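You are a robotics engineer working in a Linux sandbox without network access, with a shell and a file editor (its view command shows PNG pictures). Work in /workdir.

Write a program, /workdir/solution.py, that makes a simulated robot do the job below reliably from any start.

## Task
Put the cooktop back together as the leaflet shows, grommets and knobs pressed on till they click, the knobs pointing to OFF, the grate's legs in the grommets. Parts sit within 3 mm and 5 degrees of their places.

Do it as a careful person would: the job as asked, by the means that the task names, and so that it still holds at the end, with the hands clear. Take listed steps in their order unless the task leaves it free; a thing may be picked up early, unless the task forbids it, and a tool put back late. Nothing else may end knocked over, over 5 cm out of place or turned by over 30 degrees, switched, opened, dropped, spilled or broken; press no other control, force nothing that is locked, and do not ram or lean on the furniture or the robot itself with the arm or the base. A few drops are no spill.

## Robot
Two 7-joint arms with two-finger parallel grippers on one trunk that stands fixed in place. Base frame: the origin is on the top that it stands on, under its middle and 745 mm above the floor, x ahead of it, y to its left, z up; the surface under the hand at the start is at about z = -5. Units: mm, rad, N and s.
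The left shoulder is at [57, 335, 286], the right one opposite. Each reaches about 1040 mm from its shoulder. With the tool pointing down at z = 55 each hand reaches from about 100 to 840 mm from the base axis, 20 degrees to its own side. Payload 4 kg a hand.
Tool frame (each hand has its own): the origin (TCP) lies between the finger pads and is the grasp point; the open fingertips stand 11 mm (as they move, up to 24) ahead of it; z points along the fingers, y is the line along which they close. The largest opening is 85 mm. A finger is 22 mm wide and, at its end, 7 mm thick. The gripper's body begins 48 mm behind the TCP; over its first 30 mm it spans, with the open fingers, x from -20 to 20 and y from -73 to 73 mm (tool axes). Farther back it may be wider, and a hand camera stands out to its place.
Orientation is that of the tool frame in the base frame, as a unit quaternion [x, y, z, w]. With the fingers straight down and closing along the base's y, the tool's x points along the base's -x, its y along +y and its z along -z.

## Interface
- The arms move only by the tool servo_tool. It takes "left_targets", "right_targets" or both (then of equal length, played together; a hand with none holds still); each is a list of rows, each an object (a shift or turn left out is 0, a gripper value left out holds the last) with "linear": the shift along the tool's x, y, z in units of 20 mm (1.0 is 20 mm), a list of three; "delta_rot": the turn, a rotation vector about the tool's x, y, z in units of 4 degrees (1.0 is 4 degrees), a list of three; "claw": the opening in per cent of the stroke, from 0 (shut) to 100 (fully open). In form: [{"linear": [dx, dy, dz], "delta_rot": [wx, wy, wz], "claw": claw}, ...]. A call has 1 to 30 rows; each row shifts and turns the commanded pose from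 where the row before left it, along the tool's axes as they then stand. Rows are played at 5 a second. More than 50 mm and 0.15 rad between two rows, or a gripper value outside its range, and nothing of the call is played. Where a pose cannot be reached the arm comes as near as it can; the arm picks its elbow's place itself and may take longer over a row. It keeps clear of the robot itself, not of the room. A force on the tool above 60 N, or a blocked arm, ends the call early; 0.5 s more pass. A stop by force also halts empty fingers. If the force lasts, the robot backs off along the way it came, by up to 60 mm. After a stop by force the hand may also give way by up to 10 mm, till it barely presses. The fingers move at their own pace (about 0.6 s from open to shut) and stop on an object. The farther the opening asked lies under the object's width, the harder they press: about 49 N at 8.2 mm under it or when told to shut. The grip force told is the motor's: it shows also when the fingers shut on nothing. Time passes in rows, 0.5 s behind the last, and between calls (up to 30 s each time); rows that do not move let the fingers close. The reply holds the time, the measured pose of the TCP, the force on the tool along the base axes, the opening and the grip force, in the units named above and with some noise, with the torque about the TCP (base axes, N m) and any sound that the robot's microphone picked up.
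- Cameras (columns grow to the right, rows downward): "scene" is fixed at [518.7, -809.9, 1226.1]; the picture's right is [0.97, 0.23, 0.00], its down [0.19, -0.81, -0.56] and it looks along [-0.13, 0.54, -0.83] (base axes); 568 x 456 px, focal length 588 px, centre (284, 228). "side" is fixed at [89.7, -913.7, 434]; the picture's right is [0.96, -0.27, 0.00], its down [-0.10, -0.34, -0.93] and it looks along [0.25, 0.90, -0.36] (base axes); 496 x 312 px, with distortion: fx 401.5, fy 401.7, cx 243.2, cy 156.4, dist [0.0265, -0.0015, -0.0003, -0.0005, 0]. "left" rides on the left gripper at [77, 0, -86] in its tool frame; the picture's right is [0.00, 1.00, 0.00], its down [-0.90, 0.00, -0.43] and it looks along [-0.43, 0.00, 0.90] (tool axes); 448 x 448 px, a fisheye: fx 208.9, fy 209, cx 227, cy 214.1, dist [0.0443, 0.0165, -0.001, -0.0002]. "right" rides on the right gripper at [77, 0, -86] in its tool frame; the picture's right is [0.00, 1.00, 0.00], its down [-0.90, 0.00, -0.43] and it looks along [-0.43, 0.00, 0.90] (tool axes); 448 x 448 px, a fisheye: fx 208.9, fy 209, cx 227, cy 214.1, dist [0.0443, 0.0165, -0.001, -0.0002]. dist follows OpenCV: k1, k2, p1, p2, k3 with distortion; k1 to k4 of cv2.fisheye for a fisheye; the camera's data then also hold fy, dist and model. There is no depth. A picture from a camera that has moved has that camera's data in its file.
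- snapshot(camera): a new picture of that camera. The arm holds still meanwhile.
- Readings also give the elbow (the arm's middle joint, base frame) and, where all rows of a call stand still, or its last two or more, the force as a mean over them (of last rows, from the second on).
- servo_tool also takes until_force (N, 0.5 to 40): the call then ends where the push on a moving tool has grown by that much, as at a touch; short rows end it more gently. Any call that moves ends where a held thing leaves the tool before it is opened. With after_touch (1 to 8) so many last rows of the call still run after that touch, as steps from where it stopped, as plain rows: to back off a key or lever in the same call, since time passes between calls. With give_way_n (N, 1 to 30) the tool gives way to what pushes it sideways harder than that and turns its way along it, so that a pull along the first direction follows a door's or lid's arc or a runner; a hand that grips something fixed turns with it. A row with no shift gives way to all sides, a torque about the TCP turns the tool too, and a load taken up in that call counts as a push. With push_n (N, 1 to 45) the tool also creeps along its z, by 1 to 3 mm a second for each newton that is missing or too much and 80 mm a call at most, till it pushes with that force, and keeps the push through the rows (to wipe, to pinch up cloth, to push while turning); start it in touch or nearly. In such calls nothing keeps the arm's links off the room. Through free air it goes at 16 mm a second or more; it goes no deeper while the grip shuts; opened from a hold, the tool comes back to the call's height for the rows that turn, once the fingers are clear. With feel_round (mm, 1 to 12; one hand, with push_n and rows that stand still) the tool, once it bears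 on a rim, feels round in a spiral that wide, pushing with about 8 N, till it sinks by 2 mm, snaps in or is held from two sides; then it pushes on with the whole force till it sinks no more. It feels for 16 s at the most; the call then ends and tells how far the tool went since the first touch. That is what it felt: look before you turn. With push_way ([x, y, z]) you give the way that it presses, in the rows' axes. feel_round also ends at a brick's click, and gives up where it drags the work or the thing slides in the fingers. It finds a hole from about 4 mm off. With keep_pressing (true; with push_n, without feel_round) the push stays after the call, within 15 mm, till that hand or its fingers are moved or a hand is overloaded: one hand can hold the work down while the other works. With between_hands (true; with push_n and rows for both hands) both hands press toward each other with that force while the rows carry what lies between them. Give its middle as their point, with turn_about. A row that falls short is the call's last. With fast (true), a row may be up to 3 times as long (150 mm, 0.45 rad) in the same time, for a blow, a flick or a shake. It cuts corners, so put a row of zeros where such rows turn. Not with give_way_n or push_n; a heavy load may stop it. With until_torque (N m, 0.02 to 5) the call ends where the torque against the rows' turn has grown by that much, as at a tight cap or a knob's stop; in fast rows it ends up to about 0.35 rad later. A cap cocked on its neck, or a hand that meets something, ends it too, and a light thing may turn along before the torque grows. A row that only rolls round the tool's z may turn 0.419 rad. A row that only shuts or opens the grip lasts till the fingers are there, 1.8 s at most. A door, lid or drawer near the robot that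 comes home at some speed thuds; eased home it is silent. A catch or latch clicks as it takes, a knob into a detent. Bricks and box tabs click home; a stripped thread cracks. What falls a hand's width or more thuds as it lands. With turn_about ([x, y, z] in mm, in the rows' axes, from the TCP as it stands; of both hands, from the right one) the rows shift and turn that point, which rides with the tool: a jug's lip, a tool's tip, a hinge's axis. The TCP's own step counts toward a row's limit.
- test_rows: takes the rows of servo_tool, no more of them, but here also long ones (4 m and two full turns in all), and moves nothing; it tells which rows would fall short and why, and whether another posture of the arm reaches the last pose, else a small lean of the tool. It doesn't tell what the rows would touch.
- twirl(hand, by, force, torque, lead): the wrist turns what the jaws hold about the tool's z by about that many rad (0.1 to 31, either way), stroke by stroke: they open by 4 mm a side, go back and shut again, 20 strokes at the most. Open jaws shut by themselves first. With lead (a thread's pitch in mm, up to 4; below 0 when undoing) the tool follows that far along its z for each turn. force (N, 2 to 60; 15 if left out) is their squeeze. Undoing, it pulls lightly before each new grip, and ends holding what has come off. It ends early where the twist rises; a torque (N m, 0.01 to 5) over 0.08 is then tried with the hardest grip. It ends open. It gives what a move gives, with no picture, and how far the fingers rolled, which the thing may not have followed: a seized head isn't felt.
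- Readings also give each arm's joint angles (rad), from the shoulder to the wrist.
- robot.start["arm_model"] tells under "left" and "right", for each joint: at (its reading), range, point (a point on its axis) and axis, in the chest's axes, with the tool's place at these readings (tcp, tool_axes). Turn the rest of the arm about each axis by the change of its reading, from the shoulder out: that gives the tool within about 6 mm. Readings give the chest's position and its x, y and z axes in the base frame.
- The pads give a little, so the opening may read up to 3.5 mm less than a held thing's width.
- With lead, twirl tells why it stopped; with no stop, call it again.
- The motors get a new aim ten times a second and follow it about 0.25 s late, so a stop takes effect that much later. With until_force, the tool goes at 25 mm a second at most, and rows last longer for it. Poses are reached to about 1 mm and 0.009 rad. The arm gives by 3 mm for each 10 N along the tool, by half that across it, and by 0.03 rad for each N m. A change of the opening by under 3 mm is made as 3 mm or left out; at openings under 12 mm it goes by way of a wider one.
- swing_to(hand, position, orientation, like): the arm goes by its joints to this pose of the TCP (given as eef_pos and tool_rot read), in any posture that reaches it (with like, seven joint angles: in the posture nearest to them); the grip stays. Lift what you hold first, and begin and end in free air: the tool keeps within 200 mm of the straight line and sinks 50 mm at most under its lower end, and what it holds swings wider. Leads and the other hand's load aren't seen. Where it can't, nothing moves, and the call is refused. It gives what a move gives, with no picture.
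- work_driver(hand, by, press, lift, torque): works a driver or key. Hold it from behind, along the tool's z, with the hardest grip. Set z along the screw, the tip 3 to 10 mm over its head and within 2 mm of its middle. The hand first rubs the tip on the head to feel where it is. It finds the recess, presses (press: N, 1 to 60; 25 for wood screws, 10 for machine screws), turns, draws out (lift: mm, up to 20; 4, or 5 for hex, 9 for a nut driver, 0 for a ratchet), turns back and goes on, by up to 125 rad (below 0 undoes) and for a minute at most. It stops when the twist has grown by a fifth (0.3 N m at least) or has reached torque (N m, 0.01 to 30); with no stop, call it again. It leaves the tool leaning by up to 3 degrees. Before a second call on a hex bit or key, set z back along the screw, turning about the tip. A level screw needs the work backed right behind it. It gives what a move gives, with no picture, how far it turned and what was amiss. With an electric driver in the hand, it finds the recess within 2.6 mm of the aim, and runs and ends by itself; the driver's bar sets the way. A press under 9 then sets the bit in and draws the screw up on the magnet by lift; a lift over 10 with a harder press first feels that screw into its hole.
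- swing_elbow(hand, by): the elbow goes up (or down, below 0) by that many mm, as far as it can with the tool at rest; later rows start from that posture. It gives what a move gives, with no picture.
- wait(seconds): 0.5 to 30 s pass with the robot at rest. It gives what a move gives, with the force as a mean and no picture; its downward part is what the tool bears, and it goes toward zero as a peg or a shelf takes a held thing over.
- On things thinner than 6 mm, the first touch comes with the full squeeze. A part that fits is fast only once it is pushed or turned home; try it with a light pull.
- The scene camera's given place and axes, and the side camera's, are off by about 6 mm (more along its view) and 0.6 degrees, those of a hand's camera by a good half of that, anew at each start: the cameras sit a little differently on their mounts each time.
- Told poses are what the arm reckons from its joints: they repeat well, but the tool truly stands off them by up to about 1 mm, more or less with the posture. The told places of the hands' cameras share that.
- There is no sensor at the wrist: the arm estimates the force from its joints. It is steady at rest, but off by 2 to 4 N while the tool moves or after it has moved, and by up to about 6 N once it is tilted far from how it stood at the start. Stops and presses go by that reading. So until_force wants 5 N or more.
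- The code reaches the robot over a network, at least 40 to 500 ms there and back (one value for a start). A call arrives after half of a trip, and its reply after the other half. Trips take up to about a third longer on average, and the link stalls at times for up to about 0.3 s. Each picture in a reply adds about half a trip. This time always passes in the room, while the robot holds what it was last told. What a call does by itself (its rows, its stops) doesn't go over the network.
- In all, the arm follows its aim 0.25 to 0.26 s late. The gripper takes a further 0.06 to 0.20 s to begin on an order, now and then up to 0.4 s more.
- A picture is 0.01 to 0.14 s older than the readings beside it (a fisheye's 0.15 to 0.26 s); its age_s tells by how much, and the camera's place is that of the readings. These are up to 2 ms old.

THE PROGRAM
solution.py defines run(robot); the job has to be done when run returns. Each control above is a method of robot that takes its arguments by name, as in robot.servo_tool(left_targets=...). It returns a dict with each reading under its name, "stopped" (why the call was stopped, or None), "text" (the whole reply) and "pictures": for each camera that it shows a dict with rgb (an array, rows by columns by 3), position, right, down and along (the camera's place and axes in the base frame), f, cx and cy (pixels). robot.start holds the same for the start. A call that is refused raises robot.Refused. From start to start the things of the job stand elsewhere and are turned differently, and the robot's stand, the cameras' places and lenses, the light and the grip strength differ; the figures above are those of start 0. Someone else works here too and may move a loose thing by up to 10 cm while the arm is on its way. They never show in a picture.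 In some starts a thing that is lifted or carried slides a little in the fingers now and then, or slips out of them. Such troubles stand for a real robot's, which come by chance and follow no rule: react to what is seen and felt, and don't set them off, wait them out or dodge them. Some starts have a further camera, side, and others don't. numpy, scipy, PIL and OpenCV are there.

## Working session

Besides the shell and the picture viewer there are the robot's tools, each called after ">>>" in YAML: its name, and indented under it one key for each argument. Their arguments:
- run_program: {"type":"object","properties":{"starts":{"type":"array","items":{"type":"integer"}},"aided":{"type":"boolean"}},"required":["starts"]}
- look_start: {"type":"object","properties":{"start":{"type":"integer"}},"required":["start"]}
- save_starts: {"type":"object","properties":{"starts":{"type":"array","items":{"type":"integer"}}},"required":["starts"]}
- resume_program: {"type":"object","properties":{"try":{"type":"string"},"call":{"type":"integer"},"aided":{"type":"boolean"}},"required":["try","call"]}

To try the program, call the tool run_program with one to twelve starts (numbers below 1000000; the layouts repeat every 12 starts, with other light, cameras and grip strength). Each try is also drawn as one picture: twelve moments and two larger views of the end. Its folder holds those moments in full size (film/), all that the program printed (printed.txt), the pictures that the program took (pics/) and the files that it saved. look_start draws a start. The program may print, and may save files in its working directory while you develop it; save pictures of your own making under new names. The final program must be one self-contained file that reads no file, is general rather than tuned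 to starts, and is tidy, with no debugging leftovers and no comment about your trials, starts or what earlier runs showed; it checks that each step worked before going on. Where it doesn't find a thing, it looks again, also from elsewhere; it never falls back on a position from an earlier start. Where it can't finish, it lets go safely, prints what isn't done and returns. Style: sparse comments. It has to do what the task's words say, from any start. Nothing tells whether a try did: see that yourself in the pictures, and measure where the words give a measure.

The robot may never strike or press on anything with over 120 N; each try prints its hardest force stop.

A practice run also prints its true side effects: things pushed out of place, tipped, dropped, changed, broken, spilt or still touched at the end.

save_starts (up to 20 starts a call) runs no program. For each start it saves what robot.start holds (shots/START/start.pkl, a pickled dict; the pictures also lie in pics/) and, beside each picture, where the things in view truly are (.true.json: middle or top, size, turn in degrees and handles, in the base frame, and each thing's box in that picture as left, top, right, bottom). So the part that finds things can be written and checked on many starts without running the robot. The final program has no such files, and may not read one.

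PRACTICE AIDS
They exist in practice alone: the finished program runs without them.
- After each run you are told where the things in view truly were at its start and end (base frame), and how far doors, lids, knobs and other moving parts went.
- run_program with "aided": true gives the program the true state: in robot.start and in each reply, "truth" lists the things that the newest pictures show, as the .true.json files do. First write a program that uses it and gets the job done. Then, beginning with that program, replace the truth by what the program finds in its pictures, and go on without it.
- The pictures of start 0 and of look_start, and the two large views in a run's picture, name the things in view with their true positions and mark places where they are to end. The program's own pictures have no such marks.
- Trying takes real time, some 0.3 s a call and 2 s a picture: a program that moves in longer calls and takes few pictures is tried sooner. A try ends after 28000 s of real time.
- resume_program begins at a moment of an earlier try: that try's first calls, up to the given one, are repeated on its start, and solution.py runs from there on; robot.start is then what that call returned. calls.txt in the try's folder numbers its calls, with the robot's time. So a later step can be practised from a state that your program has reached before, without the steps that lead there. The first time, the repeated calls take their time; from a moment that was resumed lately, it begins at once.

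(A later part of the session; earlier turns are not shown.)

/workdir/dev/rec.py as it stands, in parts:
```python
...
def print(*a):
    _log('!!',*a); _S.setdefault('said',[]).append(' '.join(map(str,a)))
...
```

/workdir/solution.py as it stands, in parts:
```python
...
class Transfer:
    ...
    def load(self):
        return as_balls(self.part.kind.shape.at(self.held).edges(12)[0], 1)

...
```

View /tmp/last.png

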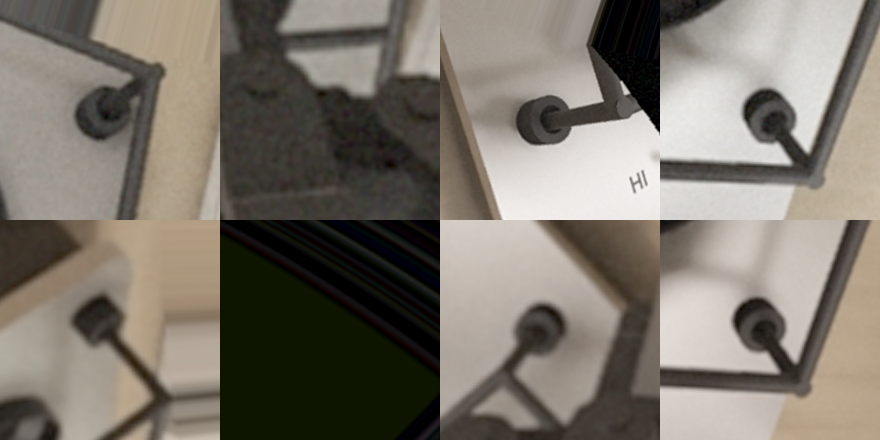

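>>> run_program:
  starts: [127,138,139,140,141,142,143,144,145,146,147,148]

```text
start 127: the program ran to its end; ended at 792 s after 466 calls; force stops 0; side effects: none; picture: runs/042_start127/film.png
truly, at the start (base frame, mm): cooktop middle [343.0, 169.0, 19.0], turned -96.0 degrees; drip ring middle [207.0, -182.0, 0.0], turned 36.0 degrees; large burner crown middle [300.0, -64.0, 3.0], turned 92.0 degrees; large burner cap middle [39.0, 130.0, -3.0], turned -119.0 degrees; drip ring middle [364.0, -239.0, 0.0], turned -17.0 degrees; small burner crown middle [395.0, -80.0, 3.0], turned 149.0 degrees; small burner cap middle [514.0, -148.0, -3.0], turned 153.0 degrees; pan grate middle [575.0, 552.0, 13.0], turned 177.0 degrees; gas knob middle [163.0, 113.0, 4.0], turned 96.0 degrees; gas knob middle [194.0, 358.0, 4.0], turned 24.0 degrees; grate grommet middle [259.0, 521.0, -1.0], turned 17.0 degrees; grate grommet middle [251.0, 601.0, -1.0], turned -135.0 degrees; grate grommet middle [508.0, 433.0, -1.0], turned 83.0 degrees; grate grommet middle [494.0, 215.0, -1.0], turned 22.0 degrees; grommet block middle [473.0, 394.0, -3.0], turned -96.0 degrees; leaflet middle [625.0, 124.0, 123.0], turned -100.0 degrees
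truly, at the end (base frame, mm): cooktop middle [343.0, 169.0, 19.0], turned -96.0 degrees; drip ring middle [377.0, 250.0, 36.0], turned 105.0 degrees; large burner crown middle [377.0, 251.0, 47.0], turned 145.0 degrees; large burner cap middle [377.0, 252.0, 61.0], turned -141.0 degrees; drip ring middle [358.0, 81.0, 36.0], turned 5.0 degrees; small burner crown middle [359.0, 82.0, 47.0], turned 158.0 degrees; small burner cap middle [358.0, 82.0, 61.0], turned 132.0 degrees; pan grate middle [368.0, 166.0, 60.0], turned 84.0 degrees; gas knob middle [265.0, 263.0, 50.0], turned -97.0 degrees; gas knob middle [246.0, 94.0, 50.0], turned -97.0 degrees; grate grommet middle [423.0, 4.0, 37.0], turned -74.0 degrees; grate grommet middle [313.0, 328.0, 37.0], turned 174.0 degrees; grate grommet middle [457.0, 312.0, 37.0], turned 75.0 degrees; grate grommet middle [279.0, 20.0, 37.0], turned 46.0 degrees
The cooktop is assembled.

start 138: the program ran to its end; ended at 839 s after 491 calls; force stops 0; side effects: none; picture: runs/042_start138/film.png
truly, at the start (base frame, mm): cooktop middle [250.0, 18.0, 24.0], turned -3.0 degrees; drip ring middle [300.0, -356.0, 5.0], turned -84.0 degrees; large burner crown middle [134.0, -210.0, 8.0], turned 76.0 degrees; large burner cap middle [297.0, -197.0, 2.0], turned -108.0 degrees; drip ring middle [458.0, -373.0, 5.0], turned 47.0 degrees; small burner crown middle [488.0, -185.0, 8.0], turned 42.0 degrees; small burner cap middle [607.0, -212.0, 2.0], turned -111.0 degrees; pan grate middle [446.0, 546.0, 18.0], turned -5.0 degrees; gas knob middle [213.0, 355.0, 9.0], turned 149.0 degrees; gas knob middle [290.0, 240.0, 9.0], turned -127.0 degrees; grate grommet middle [237.0, 217.0, 4.0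], turned -35.0 degrees; grate grommet middle [445.0, 207.0, 4.0], turned -63.0 degrees; grate grommet middle [634.0, 370.0, 4.0], turned -105.0 degrees; grate grommet middle [376.0, 250.0, 4.0], turned -147.0 degrees; grommet block middle [453.0, 314.0, 2.0], turned -91.0 degrees; leaflet middle [621.0, 72.0, 128.0], turned -91.0 degrees
truly, at the end (base frame, mm): cooktop middle [250.0, 19.0, 24.0], turned -3.0 degrees; drip ring middle [336.0, 38.0, 41.0], turned 17.0 degrees; large burner crown middle [166.0, 48.0, 52.0], turned 88.0 degrees; large burner cap middle [166.0, 48.0, 66.0], turned -67.0 degrees; drip ring middle [166.0, 47.0, 41.0], turned 120.0 degrees; small burner crown middle [336.0, 39.0, 52.0], turned 69.0 degrees; small burner cap middle [337.0, 39.0, 66.0], turned -9.0 degrees; pan grate middle [251.0, 44.0, 65.0], turned 177.0 degrees; gas knob middle [330.0, -74.0, 55.0], turned -3.0 degrees; gas knob middle [160.0, -65.0, 55.0], turned -3.0 degrees; grate grommet middle [402.0, -37.0, 43.0], turned -6.0 degrees; grate grommet middle [100.0, 124.0, 42.0], turned -100.0 degrees; grate grommet middle [93.0, -21.0, 43.0], turned 110.0 degrees; grate grommet middle [410.0, 108.0, 43.0], turned -173.0 degrees
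Setback with the grommet: a grommet was no longer in its place.
The cooktop is assembled.

start 139: the program ran to its end; ended at 817 s after 504 calls; force stops 0; side effects: none; picture: runs/042_start139/film.png
truly, at the start (base frame, mm): cooktop middle [343.0, 169.0, 19.0], turned -96.0 degrees; drip ring middle [207.0, -182.0, 0.0], turned 36.0 degrees; large burner crown middle [300.0, -64.0, 3.0], turned 92.0 degrees; large burner cap middle [39.0, 130.0, -3.0], turned -119.0 degrees; drip ring middle [364.0, -239.0, 0.0], turned -17.0 degrees; small burner crown middle [395.0, -80.0, 3.0], turned 149.0 degrees; small burner cap middle [514.0, -148.0, -3.0], turned 153.0 degrees; pan grate middle [575.0, 552.0, 13.0], turned 177.0 degrees; gas knob middle [163.0, 113.0, 4.0], turned 96.0 degrees; gas knob middle [194.0, 358.0, 4.0], turned 24.0 degrees; grate grommet middle [259.0, 521.0, -1.0], turned 17.0 degrees; grate grommet middle [251.0, 601.0, -1.0], turned -135.0 degrees; grate grommet middle [508.0, 433.0, -1.0], turned 83.0 degrees; grate grommet middle [494.0, 215.0, -1.0], turned 22.0 degrees; grommet block middle [473.0, 394.0, -3.0], turned -96.0 degrees; leaflet middle [625.0, 124.0, 123.0], turned -100.0 degrees
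truly, at the end (base frame, mm): cooktop middle [343.0, 169.0, 19.0], turned -96.0 degrees; drip ring middle [378.0, 250.0, 36.0], turned 107.0 degrees; large burner crown middle [377.0, 251.0, 47.0], turned 145.0 degrees; large burner cap middle [377.0, 251.0, 61.0], turned -155.0 degrees; drip ring middle [358.0, 82.0, 36.0], turned 6.0 degrees; small burner crown middle [359.0, 82.0, 47.0], turned 58.0 degrees; small burner cap middle [359.0, 82.0, 61.0], turned 132.0 degrees; pan grate middle [368.0, 166.0, 60.0], turned 84.0 degrees; gas knob middle [265.0, 263.0, 50.0], turned -96.0 degrees; gas knob middle [246.0, 94.0, 50.0], turned -97.0 degrees; grate grommet middle [423.0, 4.0, 37.0], turned -72.0 degrees; grate grommet middle [313.0, 328.0, 37.0], turned 173.0 degrees; grate grommet middle [457.0, 312.0, 37.0], turned 75.0 degrees; grate grommet middle [279.0, 20.0, 37.0], turned 47.0 degrees
Setback with the small crown: it slipped out of the fingers.
The cooktop is assembled.

start 140: the program ran to its end; ended at 800 s after 515 calls; force stops 0; side effects: none; picture: runs/042_start140/film.png
truly, at the start (base frame, mm): cooktop middle [337.0, -38.0, 29.0], turned -79.0 degrees; drip ring middle [220.0, -395.0, 10.0], turned 28.0 degrees; large burner crown middle [358.0, -383.0, 13.0], turned 6.0 degrees; large burner cap middle [157.0, -158.0, 7.0], turned 133.0 degrees; drip ring middle [516.0, -442.0, 10.0], turned 10.0 degrees; small burner crown middle [422.0, -296.0, 13.0], turned 14.0 degrees; small burner cap middle [507.0, -278.0, 7.0], turned -36.0 degrees; pan grate middle [397.0, 437.0, 22.0], turned -174.0 degrees; gas knob middle [126.0, -66.0, 13.0], turned 170.0 degrees; gas knob middle [185.0, 206.0, 13.0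], turned -116.0 degrees; grate grommet middle [262.0, 233.0, 9.0], turned -85.0 degrees; grate grommet middle [148.0, 289.0, 9.0], turned -97.0 degrees; grate grommet middle [457.0, 255.0, 15.0], turned -100.0 degrees; grate grommet middle [427.0, 194.0, 9.0], turned 96.0 degrees; grommet block middle [435.0, 259.0, 6.0], turned -100.0 degrees; leaflet middle [588.0, 7.0, 132.0], turned -84.0 degrees
truly, at the end (base frame, mm): cooktop middle [337.0, -38.0, 29.0], turned -79.0 degrees; drip ring middle [379.0, -117.0, 46.0], turned 112.0 degrees; large burner crown middle [345.0, 50.0, 57.0], turned 77.0 degrees; large burner cap middle [344.0, 50.0, 71.0], turned -171.0 degrees; drip ring middle [345.0, 50.0, 46.0], turned 80.0 degrees; small burner crown middle [378.0, -116.0, 57.0], turned 55.0 degrees; small burner cap middle [378.0, -116.0, 71.0], turned -39.0 degrees; pan grate middle [362.0, -33.0, 69.0], turned 101.0 degrees; gas knob middle [267.0, -138.0, 59.0], turned -79.0 degrees; gas knob middle [234.0, 28.0, 59.0], turned -79.0 degrees; grate grommet middle [463.0, -171.0, 47.0], turned 179.0 degrees; grate grommet middle [260.0, 105.0, 47.0], turned -26.0 degrees; grate grommet middle [403.0, 133.0, 47.0], turned -123.0 degrees; grate grommet middle [320.0, -199.0, 47.0], turned -178.0 degrees
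Setback with the grommet: a grommet was no longer in its place.
Setback with the grommet: it did not lie as expected.
The cooktop is assembled.

start 141: the program ran to its end; ended at 876 s after 500 calls; force stops 0; side effects: none; picture: runs/042_start141/film.png
truly, at the start (base frame, mm): cooktop middle [255.0, 124.0, 23.0], turned -179.0 degrees; drip ring middle [223.0, -313.0, 4.0], turned 159.0 degrees; large burner crown middle [132.0, -175.0, 7.0], turned -12.0 degrees; large burner cap middle [392.0, -87.0, 1.0], turned 38.0 degrees; drip ring middle [509.0, -225.0, 4.0], turned -40.0 degrees; small burner crown middle [276.0, -80.0, 7.0], turned -180.0 degrees; small burner cap middle [330.0, -176.0, 1.0], turned -112.0 degrees; pan grate middle [237.0, 560.0, 16.0], turned 170.0 degrees; gas knob middle [349.0, 281.0, 7.0], turned 162.0 degrees; gas knob middle [228.0, 294.0, 7.0], turned -39.0 degrees; grate grommet middle [438.0, 327.0, 3.0], turned 172.0 degrees; grate grommet middle [471.0, 210.0, 3.0], turned -95.0 degrees; grate grommet middle [486.0, 288.0, 3.0], turned -86.0 degrees; grate grommet middle [407.0, 289.0, 3.0], turned 73.0 degrees; grommet block middle [450.0, 364.0, 0.0], turned -91.0 degrees; leaflet middle [621.0, 125.0, 127.0], turned -91.0 degrees
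truly, at the end (base frame, mm): cooktop middle [255.0, 124.0, 23.0], turned -179.0 degrees; drip ring middle [170.0, 98.0, 40.0], turned -127.0 degrees; large burner crown middle [340.0, 100.0, 51.0], turned 19.0 degrees; large burner cap middle [340.0, 100.0, 65.0], turned 53.0 degrees; drip ring middle [340.0, 100.0, 40.0], turned 5.0 degrees; small burner crown middle [170.0, 98.0, 51.0], turned 167.0 degrees; small burner cap middle [170.0, 97.0, 65.0], turned -127.0 degrees; pan grate middle [254.0, 99.0, 64.0], turned 1.0 degrees; gas knob middle [339.0, 213.0, 53.0], turned -179.0 degrees; gas knob middle [169.0, 211.0, 53.0], turned -180.0 degrees; grate grommet middle [101.0, 25.0, 41.0], turned 81.0 degrees; grate grommet middle [409.0, 174.0, 41.0], turned -145.0 degrees; grate grommet middle [99.0, 170.0, 41.0], turned 110.0 degrees; grate grommet middle [411.0, 29.0, 41.0], turned 54.0 degrees
Setback with the grommet: a grommet was no longer in its place.
The cooktop is assembled.

start 142: the program ran to its end; ended at 895 s after 508 calls; force stops 0; side effects: none; picture: runs/042_start142/film.png
truly, at the start (base frame, mm): cooktop middle [330.0, 17.0, 28.0], turned -87.0 degrees; drip ring middle [222.0, -411.0, 9.0], turned -140.0 degrees; large burner crown middle [114.0, -156.0, 12.0], turned 10.0 degrees; large burner cap middle [405.0, -205.0, 6.0], turned -85.0 degrees; drip ring middle [497.0, -431.0, 9.0], turned 53.0 degrees; small burner crown middle [567.0, -252.0, 12.0], turned 52.0 degrees; small burner cap middle [372.0, -324.0, 6.0], turned -152.0 degrees; pan grate middle [321.0, 491.0, 22.0], turned 82.0 degrees; gas knob middle [606.0, 295.0, 13.0], turned -58.0 degrees; gas knob middle [148.0, 15.0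, 13.0], turned 18.0 degrees; grate grommet middle [273.0, 286.0, 8.0], turned 53.0 degrees; grate grommet middle [480.0, 99.0, 8.0], turned 143.0 degrees; grate grommet middle [278.0, 235.0, 8.0], turned -68.0 degrees; grate grommet middle [531.0, 319.0, 8.0], turned 142.0 degrees; leaflet middle [614.0, 23.0, 132.0], turned -86.0 degrees; grommet block middle [424.0, 260.0, 6.0], turned -87.0 degrees
truly, at the end (base frame, mm): cooktop middle [330.0, 17.0, 28.0], turned -87.0 degrees; drip ring middle [351.0, 103.0, 45.0], turned -16.0 degrees; large burner crown middle [351.0, 104.0, 56.0], turned 72.0 degrees; large burner cap middle [351.0, 104.0, 70.0], turned -53.0 degrees; drip ring middle [358.0, -67.0, 45.0], turned 114.0 degrees; small burner crown middle [358.0, -66.0, 56.0], turned 39.0 degrees; small burner cap middle [358.0, -66.0, 70.0], turned -103.0 degrees; pan grate middle [354.0, 19.0, 69.0], turned 92.0 degrees; gas knob middle [245.0, -71.0, 59.0], turned -87.0 degrees; gas knob middle [238.0, 98.0, 59.0], turned -87.0 degrees; grate grommet middle [434.0, -133.0, 46.0], turned -54.0 degrees; grate grommet middle [275.0, 170.0, 46.0], turned 145.0 degrees; grate grommet middle [289.0, -140.0, 46.0], turned -33.0 degrees; grate grommet middle [420.0, 176.0, 46.0], turned 127.0 degrees
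The cooktop is assembled.

start 143: the program ran to its end; ended at 155 s after 110 calls; force stops 0; side effects: none; picture: runs/042_start143/film.png
truly, at the start (base frame, mm): cooktop middle [872.0, -295.0, -142.0], turned -177.0 degrees; drip ring middle [457.0, -168.0, -161.0], turned -178.0 degrees; large burner crown middle [589.0, -56.0, -158.0], turned -82.0 degrees; large burner cap middle [724.0, -119.0, -164.0], turned 110.0 degrees; drip ring middle [530.0, -336.0, -161.0], turned 140.0 degrees; small burner crown middle [585.0, -479.0, -158.0], turned 99.0 degrees; small burner cap middle [557.0, -543.0, -164.0], turned -1.0 degrees; pan grate middle [1322.0, -388.0, -148.0], turned -160.0 degrees; gas knob middle [899.0, -68.0, -157.0], turned -100.0 degrees; gas knob middle [838.0, -74.0, -157.0], turned -141.0 degrees; grate grommet middle [998.0, -4.0, -162.0], turned 152.0 degrees; grate grommet middle [1087.0, -184.0, -162.0], turned 90.0 degrees; grate grommet middle [1161.0, -166.0, -162.0], turned -112.0 degrees; grate grommet middle [1149.0, -557.0, -162.0], turned 29.0 degrees; leaflet middle [857.0, -540.0, -38.0], turned -176.0 degrees
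truly, at the end (base frame, mm): cooktop middle [872.0, -295.0, -142.0], turned -177.0 degrees; drip ring middle [457.0, -168.0, -161.0], turned -178.0 degrees; large burner crown middle [589.0, -56.0, -158.0], turned -82.0 degrees; large burner cap middle [724.0, -119.0, -164.0], turned 110.0 degrees; drip ring middle [530.0, -336.0, -161.0], turned 140.0 degrees; small burner crown middle [585.0, -479.0, -158.0], turned 99.0 degrees; small burner cap middle [557.0, -543.0, -164.0], turned -1.0 degrees; pan grate middle [1322.0, -388.0, -148.0], turned -160.0 degrees; gas knob middle [899.0, -68.0, -157.0], turned -100.0 degrees; gas knob middle [838.0, -74.0, -157.0], turned -141.0 degrees; grate grommet middle [998.0, -4.0, -162.0], turned 152.0 degrees; grate grommet middle [1087.0, -184.0, -162.0], turned 90.0 degrees; grate grommet middle [1161.0, -166.0, -162.0], turned -112.0 degrees; grate grommet middle [1149.0, -557.0, -162.0], turned 29.0 degrees
Stopped: the cooktop and its leaflet were not found within reach. Not mounted: grommet, grommet, grommet, grommet, drip ring, drip ring, large crown, small crown, large cap, small cap, grate, knob, knob.

start 144: the program ran to its end; ended at 927 s after 555 calls; force stops 0; side effects: none; picture: runs/042_start144/film.png
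truly, at the start (base frame, mm): cooktop middle [307.0, 27.0, 25.0], turned -86.0 degrees; drip ring middle [237.0, -352.0, 6.0], turned 156.0 degrees; large burner crown middle [67.0, -76.0, 9.0], turned -172.0 degrees; large burner cap middle [381.0, -230.0, 3.0], turned -146.0 degrees; drip ring middle [406.0, -376.0, 6.0], turned -52.0 degrees; small burner crown middle [122.0, -221.0, 9.0], turned -73.0 degrees; small burner cap middle [624.0, -294.0, 3.0], turned 116.0 degrees; pan grate middle [379.0, 490.0, 19.0], turned -78.0 degrees; gas knob middle [223.0, 297.0, 10.0], turned 19.0 degrees; gas knob middle [133.0, 247.0, 10.0], turned 17.0 degrees; grate grommet middle [139.0, 135.0, 5.0], turned 159.0 degrees; grate grommet middle [136.0, 347.0, 5.0], turned 87.0 degrees; grate grommet middle [443.0, 232.0, 5.0], turned -64.0 degrees; grate grommet middle [541.0, 250.0, 5.0], turned 63.0 degrees; grommet block middle [397.0, 272.0, 3.0], turned -86.0 degrees; leaflet middle [609.0, -22.0, 129.0], turned -87.0 degrees
truly, at the end (base frame, mm): cooktop middle [307.0, 28.0, 25.0], turned -87.0 degrees; drip ring middle [328.0, 113.0, 42.0], turned -126.0 degrees; large burner crown middle [327.0, 114.0, 53.0], turned -48.0 degrees; large burner cap middle [328.0, 114.0, 67.0], turned -128.0 degrees; drip ring middle [337.0, -56.0, 42.0], turned -4.0 degrees; small burner crown middle [338.0, -56.0, 53.0], turned -69.0 degrees; small burner cap middle [338.0, -56.0, 67.0], turned -136.0 degrees; pan grate middle [333.0, 29.0, 66.0], turned -87.0 degrees; gas knob middle [225.0, -62.0, 56.0], turned -87.0 degrees; gas knob middle [215.0, 107.0, 56.0], turned -87.0 degrees; grate grommet middle [251.0, 180.0, 43.0], turned -167.0 degrees; grate grommet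 middle [269.0, -130.0, 43.0], turned -92.0 degrees; grate grommet middle [414.0, -121.0, 43.0], turned -94.0 degrees; grate grommet middle [395.0, 188.0, 43.0], turned 52.0 degrees
Setback with the grommet: the right arm refused a swing: it found no way there; nothing moved.
Setback with the grommet: the right arm refused a swing: it found no way there; nothing moved.
Setback with the grommet: the right arm refused a swing: it found no way there; nothing moved.
Setback with the knob: the fingers did not close on it.
The cooktop is assembled.

start 145: the program ran to its end; ended at 1033 s after 544 calls; force stops 0; side effects: none; picture: runs/042_start145/film.png
truly, at the start (base frame, mm): cooktop middle [344.0, 13.0, 29.0], turned -86.0 degrees; drip ring middle [260.0, -372.0, 10.0], turned 165.0 degrees; large burner crown middle [170.0, -81.0, 13.0], turned -66.0 degrees; large burner cap middle [302.0, -224.0, 7.0], turned 3.0 degrees; drip ring middle [429.0, -269.0, 10.0], turned -113.0 degrees; small burner crown middle [528.0, -451.0, 13.0], turned -167.0 degrees; small burner cap middle [575.0, -300.0, 7.0], turned -123.0 degrees; pan grate middle [391.0, 499.0, 22.0], turned -89.0 degrees; gas knob middle [133.0, 83.0, 13.0], turned 151.0 degrees; gas knob middle [486.0, 124.0, 13.0], turned 93.0 degrees; grate grommet middle [153.0, 321.0, 9.0], turned 6.0 degrees; grate grommet middle [190.0, 98.0, 9.0], turned -41.0 degrees; grate grommet middle [457.0, 228.0, 9.0], turned 25.0 degrees; grate grommet middle [553.0, 331.0, 9.0], turned 113.0 degrees; leaflet middle [622.0, 31.0, 132.0], turned -86.0 degrees; grommet block middle [434.0, 257.0, 6.0], turned -86.0 degrees
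truly, at the end (base frame, mm): cooktop middle [344.0, 13.0, 29.0], turned -86.0 degrees; drip ring middle [375.0, -69.0, 46.0], turned 153.0 degrees; large burner crown middle [364.0, 100.0, 57.0], turned -78.0 degrees; large burner cap middle [364.0, 100.0, 71.0], turned 82.0 degrees; drip ring middle [364.0, 100.0, 46.0], turned -64.0 degrees; small burner crown middle [375.0, -70.0, 57.0], turned -119.0 degrees; small burner cap middle [375.0, -70.0, 71.0], turned -89.0 degrees; pan grate middle [369.0, 14.0, 69.0], turned -86.0 degrees; gas knob middle [251.0, 93.0, 59.0], turned -86.0 degrees; gas knob middle [261.0, -77.0, 59.0], turned -87.0 degrees; grate grommet middle [306.0, -144.0, 47.0], turned 58.0 degrees; grate grommet middle [432.0, 174.0, 47.0], turned 19.0 degrees; grate grommet middle [287.0, 165.0, 47.0], turned 117.0 degrees; grate grommet middle [451.0, -135.0, 47.0], turned 71.0 degrees
Setback with the grommet: the fingers did not close on it.
Setback with the grommet: the fingers did not close on it.
The cooktop is assembled.

start 146: the program ran to its end; ended at 880 s after 478 calls; force stops 0; side effects: none; picture: runs/042_start146/film.png
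truly, at the start (base frame, mm): cooktop middle [284.0, 86.0, 28.0], turned -178.0 degrees; drip ring middle [300.0, -299.0, 9.0], turned 106.0 degrees; large burner crown middle [136.0, -162.0, 12.0], turned -76.0 degrees; large burner cap middle [221.0, -117.0, 6.0], turned -101.0 degrees; drip ring middle [472.0, -330.0, 9.0], turned 143.0 degrees; small burner crown middle [455.0, -102.0, 12.0], turned -113.0 degrees; small burner cap middle [496.0, -186.0, 6.0], turned -44.0 degrees; pan grate middle [245.0, 528.0, 22.0], turned -17.0 degrees; gas knob middle [214.0, 339.0, 13.0], turned 106.0 degrees; gas knob middle [264.0, 250.0, 13.0], turned -14.0 degrees; grate grommet middle [141.0, 249.0, 8.0], turned -81.0 degrees; grate grommet middle [389.0, 295.0, 8.0], turned 8.0 degrees; grate grommet middle [505.0, 456.0, 8.0], turned 88.0 degrees; grate grommet middle [507.0, 411.0, 8.0], turned 69.0 degrees; grommet block middle [420.0, 355.0, 6.0], turned -89.0 degrees; leaflet middle [610.0, 117.0, 132.0], turned -89.0 degrees
truly, at the end (base frame, mm): cooktop middle [284.0, 86.0, 28.0], turned -178.0 degrees; drip ring middle [200.0, 58.0, 45.0], turned 167.0 degrees; large burner crown middle [370.0, 64.0, 56.0], turned -149.0 degrees; large burner cap middle [370.0, 64.0, 70.0], turned -100.0 degrees; drip ring middle [370.0, 64.0, 45.0], turned -171.0 degrees; small burner crown middle [200.0, 59.0, 56.0], turned -66.0 degrees; small burner cap middle [201.0, 59.0, 70.0], turned 2.0 degrees; pan grate middle [286.0, 61.0, 69.0], turned -178.0 degrees; gas knob middle [197.0, 172.0, 59.0], turned -178.0 degrees; gas knob middle [367.0, 177.0, 59.0], turned -178.0 degrees; grate grommet middle [128.0, 129.0, 46.0], turned -19.0 degrees; grate grommet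 middle [442.0, -6.0, 46.0], turned -35.0 degrees; grate grommet middle [438.0, 139.0, 46.0], turned 39.0 degrees; grate grommet middle [133.0, -16.0, 46.0], turned -36.0 degrees
The cooktop is assembled.

start 147: the program ran to its end; ended at 846 s after 532 calls; force stops 0; side effects: none; picture: runs/042_start147/film.png
truly, at the start (base frame, mm): cooktop middle [346.0, 219.0, 23.0], turned -96.0 degrees; drip ring middle [163.0, -184.0, 4.0], turned 121.0 degrees; large burner crown middle [152.0, 76.0, 7.0], turned -16.0 degrees; large burner cap middle [456.0, -79.0, 1.0], turned -36.0 degrees; drip ring middle [501.0, -226.0, 4.0], turned 138.0 degrees; small burner crown middle [618.0, -38.0, 7.0], turned 31.0 degrees; small burner cap middle [354.0, -39.0, 1.0], turned -10.0 degrees; pan grate middle [253.0, 633.0, 16.0], turned 167.0 degrees; gas knob middle [172.0, 197.0, 7.0], turned -5.0 degrees; gas knob middle [486.0, 544.0, 7.0], turned -168.0 degrees; grate grommet middle [163.0, 441.0, 3.0], turned 34.0 degrees; grate grommet middle [145.0, 398.0, 3.0], turned 24.0 degrees; grate grommet middle [603.0, 552.0, 3.0], turned 87.0 degrees; grate grommet middle [545.0, 533.0, 3.0], turned -175.0 degrees; grommet block middle [429.0, 465.0, 0.0], turned -89.0 degrees; leaflet middle [614.0, 223.0, 126.0], turned -91.0 degrees
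truly, at the end (base frame, mm): cooktop middle [346.0, 219.0, 23.0], turned -96.0 degrees; drip ring middle [381.0, 300.0, 40.0], turned -156.0 degrees; large burner crown middle [380.0, 300.0, 51.0], turned 52.0 degrees; large burner cap middle [380.0, 301.0, 65.0], turned -87.0 degrees; drip ring middle [362.0, 131.0, 40.0], turned -154.0 degrees; small burner crown middle [362.0, 132.0, 51.0], turned -161.0 degrees; small burner cap middle [363.0, 132.0, 65.0], turned -1.0 degrees; pan grate middle [371.0, 216.0, 63.0], turned 84.0 degrees; gas knob middle [249.0, 144.0, 53.0], turned -96.0 degrees; gas knob middle [268.0, 313.0, 53.0], turned -96.0 degrees; grate grommet middle [316.0, 378.0, 41.0], turned -36.0 degrees; grate grommet middle [282.0, 70.0, 41.0], turned -85.0 degrees; grate grommet middle [426.0, 54.0, 41.0], turned 31.0 degrees; grate grommet middle [460.0, 362.0, 41.0], turned 162.0 degrees
Setback with the small crown: it slipped out of the fingers.
Setback with the knob: the left arm stopped on its way: stopped (left hand): the held thing left the tool; the commanded pose is now the measured one.
The cooktop is assembled.

start 148: the program ran to its end; ended at 821 s after 481 calls; force stops 0; side effects: none; picture: runs/042_start148/film.png
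truly, at the start (base frame, mm): cooktop middle [344.0, 133.0, 20.0], turned -100.0 degrees; drip ring middle [137.0, -165.0, 1.0], turned -92.0 degrees; large burner crown middle [257.0, -231.0, 4.0], turned 122.0 degrees; large burner cap middle [114.0, 45.0, -2.0], turned 35.0 degrees; drip ring middle [477.0, -300.0, 1.0], turned 42.0 degrees; small burner crown middle [572.0, -161.0, 4.0], turned 165.0 degrees; small burner cap middle [280.0, -105.0, -2.0], turned 54.0 degrees; pan grate middle [537.0, 625.0, 14.0], turned -148.0 degrees; gas knob middle [134.0, 183.0, 5.0], turned -37.0 degrees; gas knob middle [266.0, 428.0, 5.0], turned 127.0 degrees; grate grommet middle [499.0, 355.0, 0.0], turned 58.0 degrees; grate grommet middle [312.0, 541.0, 0.0], turned -41.0 degrees; grate grommet middle [607.0, 417.0, 0.0], turned -142.0 degrees; grate grommet middle [395.0, 352.0, 0.0], turned 97.0 degrees; grommet block middle [470.0, 400.0, -2.0], turned -95.0 degrees; leaflet middle [640.0, 139.0, 124.0], turned -95.0 degrees
truly, at the end (base frame, mm): cooktop middle [344.0, 133.0, 20.0], turned -100.0 degrees; drip ring middle [384.0, 211.0, 37.0], turned -28.0 degrees; large burner crown middle [384.0, 213.0, 48.0], turned 172.0 degrees; large burner cap middle [384.0, 213.0, 62.0], turned 100.0 degrees; drip ring middle [353.0, 44.0, 37.0], turned -14.0 degrees; small burner crown middle [353.0, 45.0, 48.0], turned -175.0 degrees; small burner cap middle [353.0, 45.0, 62.0], turned 74.0 degrees; pan grate middle [368.0, 128.0, 61.0], turned 80.0 degrees; gas knob middle [272.0, 233.0, 51.0], turned -100.0 degrees; gas knob middle [242.0, 65.0, 51.0], turned -100.0 degrees; grate grommet middle [412.0, -37.0, 38.0], turned 12.0 degrees; grate grommet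 middle [269.0, -11.0, 38.0], turned -142.0 degrees; grate grommet middle [325.0, 294.0, 38.0], turned -168.0 degrees; grate grommet middle [468.0, 268.0, 38.0], turned 72.0 degrees
The cooktop is assembled.
```

>>> save_starts:
  starts: [143]

```text
shots/143: start.pkl, pics/000_scene.true.json, pics/000_right.true.json, pics/000_left.true.json, pics/000_side.true.json
```

```bash
cd /workdir && cmp solution.py solution_final_v2.py && cmp solution.py runs/042_start148/solution.py && echo same; grep -n "note(\|truth\|pickle\|open(" solution.py; python dev/measure.py <<'EOF'
127: 343 169 19 -96; 377 250 36; 377 251 47; 377 252 61; 358 81 36; 359 82 47; 358 82 61; 368 166 60 84; 265 263 50 -97; 246 94 50 -97; 423 4 37; 313 328 37; 457 312 37; 279 20 37
138: 250 19 24 -3; 336 38 41; 166 48 52; 166 48 66; 166 47 41; 336 39 52; 337 39 66; 251 44 65 177; 330 -74 55 -3; 160 -65 55 -3; 402 -37 43; 100 124 42; 93 -21 43; 410 108 43
139: 343 169 19 -96; 378 250 36; 377 251 47; 377 251 61; 358 82 36; 359 82 47; 359 82 61; 368 166 60 84; 265 263 50 -96; 246 94 50 -97; 423 4 37; 313 328 37; 457 312 37; 279 20 37
140: 337 -38 29 -79; 379 -117 46; 345 50 57; 344 50 71; 345 50 46; 378 -116 57; 378 -116 71; 362 -33 69 101; 267 -138 59 -79; 234 28 59 -79; 463 -171 47; 260 105 47; 403 133 47; 320 -199 47
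141: 255 124 23 -179; 170 98 40; 340 100 51; 340 100 65; 340 100 40; 170 98 51; 170 97 65; 254 99 64 1; 339 213 53 -179; 169 211 53 -180; 101 25 41; 409 174 41; 99 170 41; 411 29 41
142: 330 17 28 -87; 351 103 45; 351 104 56; 351 104 70; 358 -67 45; 358 -66 56; 358 -66 70; 354 19 69 92; 245 -71 59 -87; 238 98 59 -87; 434 -133 46; 275 170 46; 289 -140 46; 420 176 46
144: 307 28 25 -87; 328 113 42; 327 114 53; 328 114 67; 337 -56 42; 338 -56 53; 338 -56 67; 333 29 66 -87; 225 -62 56 -87; 215 107 56 -87; 251 180 43; 269 -130 43; 414 -121 43; 395 188 43
145: 344 13 29 -86; 375 -69 46; 364 100 57; 364 100 71; 364 100 46; 375 -70 57; 375 -70 71; 369 14 69 -86; 251 93 59 -86; 261 -77 59 -87; 306 -144 47; 432 174 47; 287 165 47; 451 -135 47
146: 284 86 28 -178; 200 58 45; 370 64 56; 370 64 70; 370 64 45; 200 59 56; 201 59 70; 286 61 69 -178; 197 172 59 -178; 367 177 59 -178; 128 129 46; 442 -6 46; 438 139 46; 133 -16 46
147: 346 219 23 -96; 381 300 40; 380 300 51; 380 301 65; 362 131 40; 362 132 51; 363 132 65; 371 216 63 84; 249 144 53 -96; 268 313 53 -96; 316 378 41; 282 70 41; 426 54 41; 460 362 41
148: 344 133 20 -100; 384 211 37; 384 213 48; 384 213 62; 353 44 37; 353 45 48; 353 45 62; 368 128 61 80; 272 233 51 -100; 242 65 51 -100; 412 -37 38; 269 -11 38; 325 294 38; 468 268 38
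EOF
python - <<'EOF'
import pickle, numpy as np, glob, os
from PIL import Image
s=pickle.load(open('/workdir/shots/143/start.pkl','rb'))
S=[np.add(s['chest position'],(*s['arm_model'][k]['point'][0][:2],0)) for k in('left','right')]
print(S,[int(min(np.linalg.norm(np.subtract(p,q)) for q in S)) for p in [(998,-4,-162),(1087,-184,-162),(1161,-166,-162),(1149,-557,-162),(1322,-388,-148)]])
fs=[sorted(glob.glob(f'/workdir/runs/042_start{r}/pics/*.png'), key=lambda f:int(os.path.basename(f).split('_')[0]))[-1] for r in (127,138,139,140,141,142,144,145,146,147,148)]+[sorted(glob.glob('/workdir/runs/042_start143/film/*'))[-1]]
m=Image.new('RGB',(320*4,320*3))
for i,f in enumerate(fs): m.paste(Image.open(f).convert('RGB').resize((320,320)),(320*(i%4),320*(i//4)))
m.save('/tmp/last.png')
EOF
```

```text
same
127 13 parts; worst 1.3 mm (grommet), worst turn 1 deg
138 13 parts; worst 1.5 mm (ring), worst turn 0 deg
139 13 parts; worst 1.6 mm (ring), worst turn 1 deg
140 13 parts; worst 1.3 mm (Lcap), worst turn 0 deg
141 13 parts; worst 1.5 mm (grate), worst turn 1 deg
142 13 parts; worst 2.2 mm (knob), worst turn 1 deg
144 13 parts; worst 1.7 mm (grommet), worst turn 0 deg
145 13 parts; worst 1.7 mm (grommet), worst turn 1 deg
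146 13 parts; worst 1.5 mm (knob), worst turn 0 deg
147 13 parts; worst 1.6 mm (ring), worst turn 0 deg
148 13 parts; worst 1.5 mm (ring), worst turn 0 deg
[array([ 59.9, 330. , 285.9]), array([  59.9, -330. ,  285.9])] [1089, 1129, 1199, 1199, 1335]
```

View /tmp/last.png

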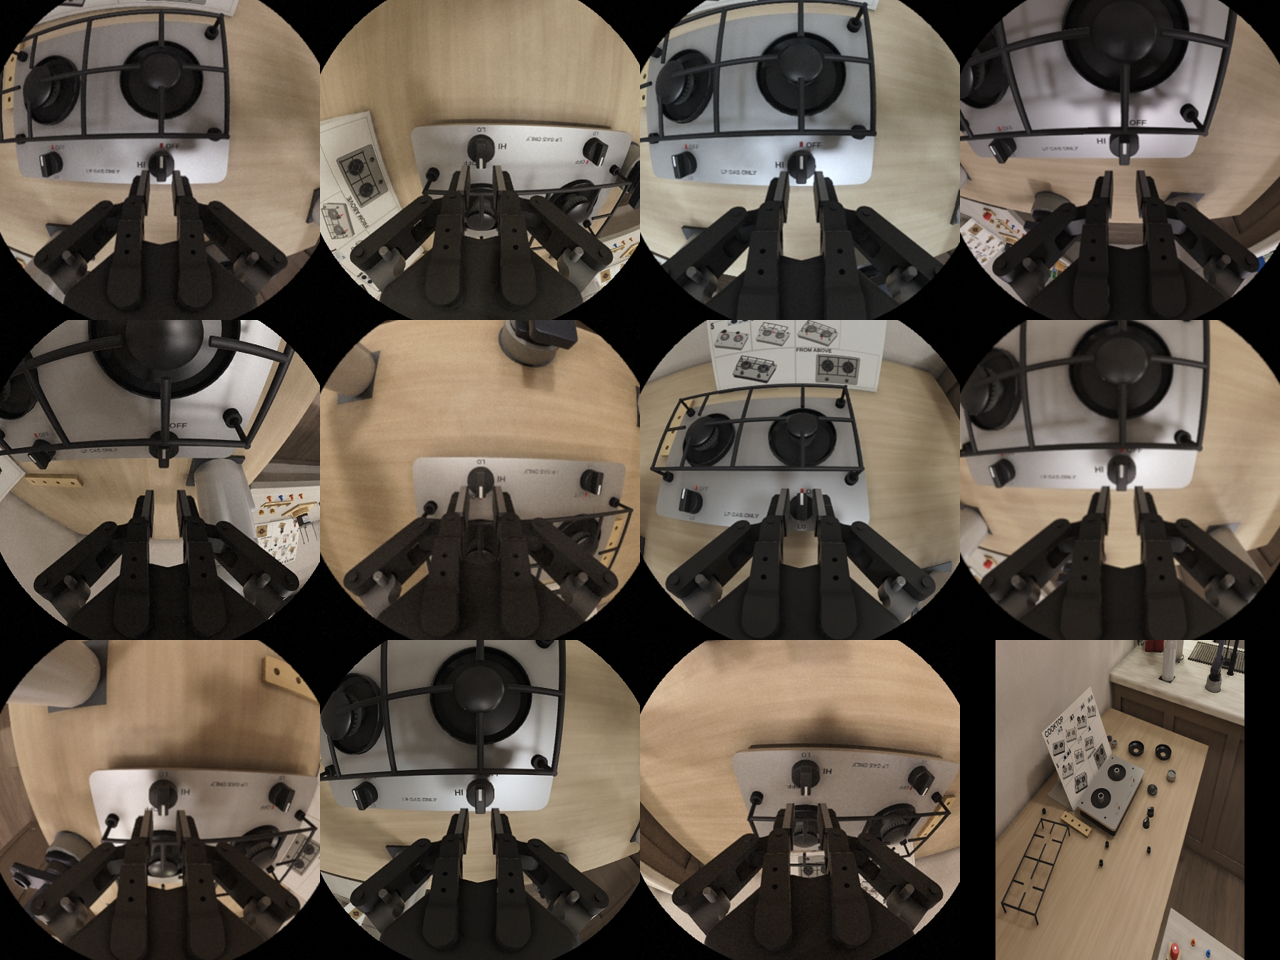

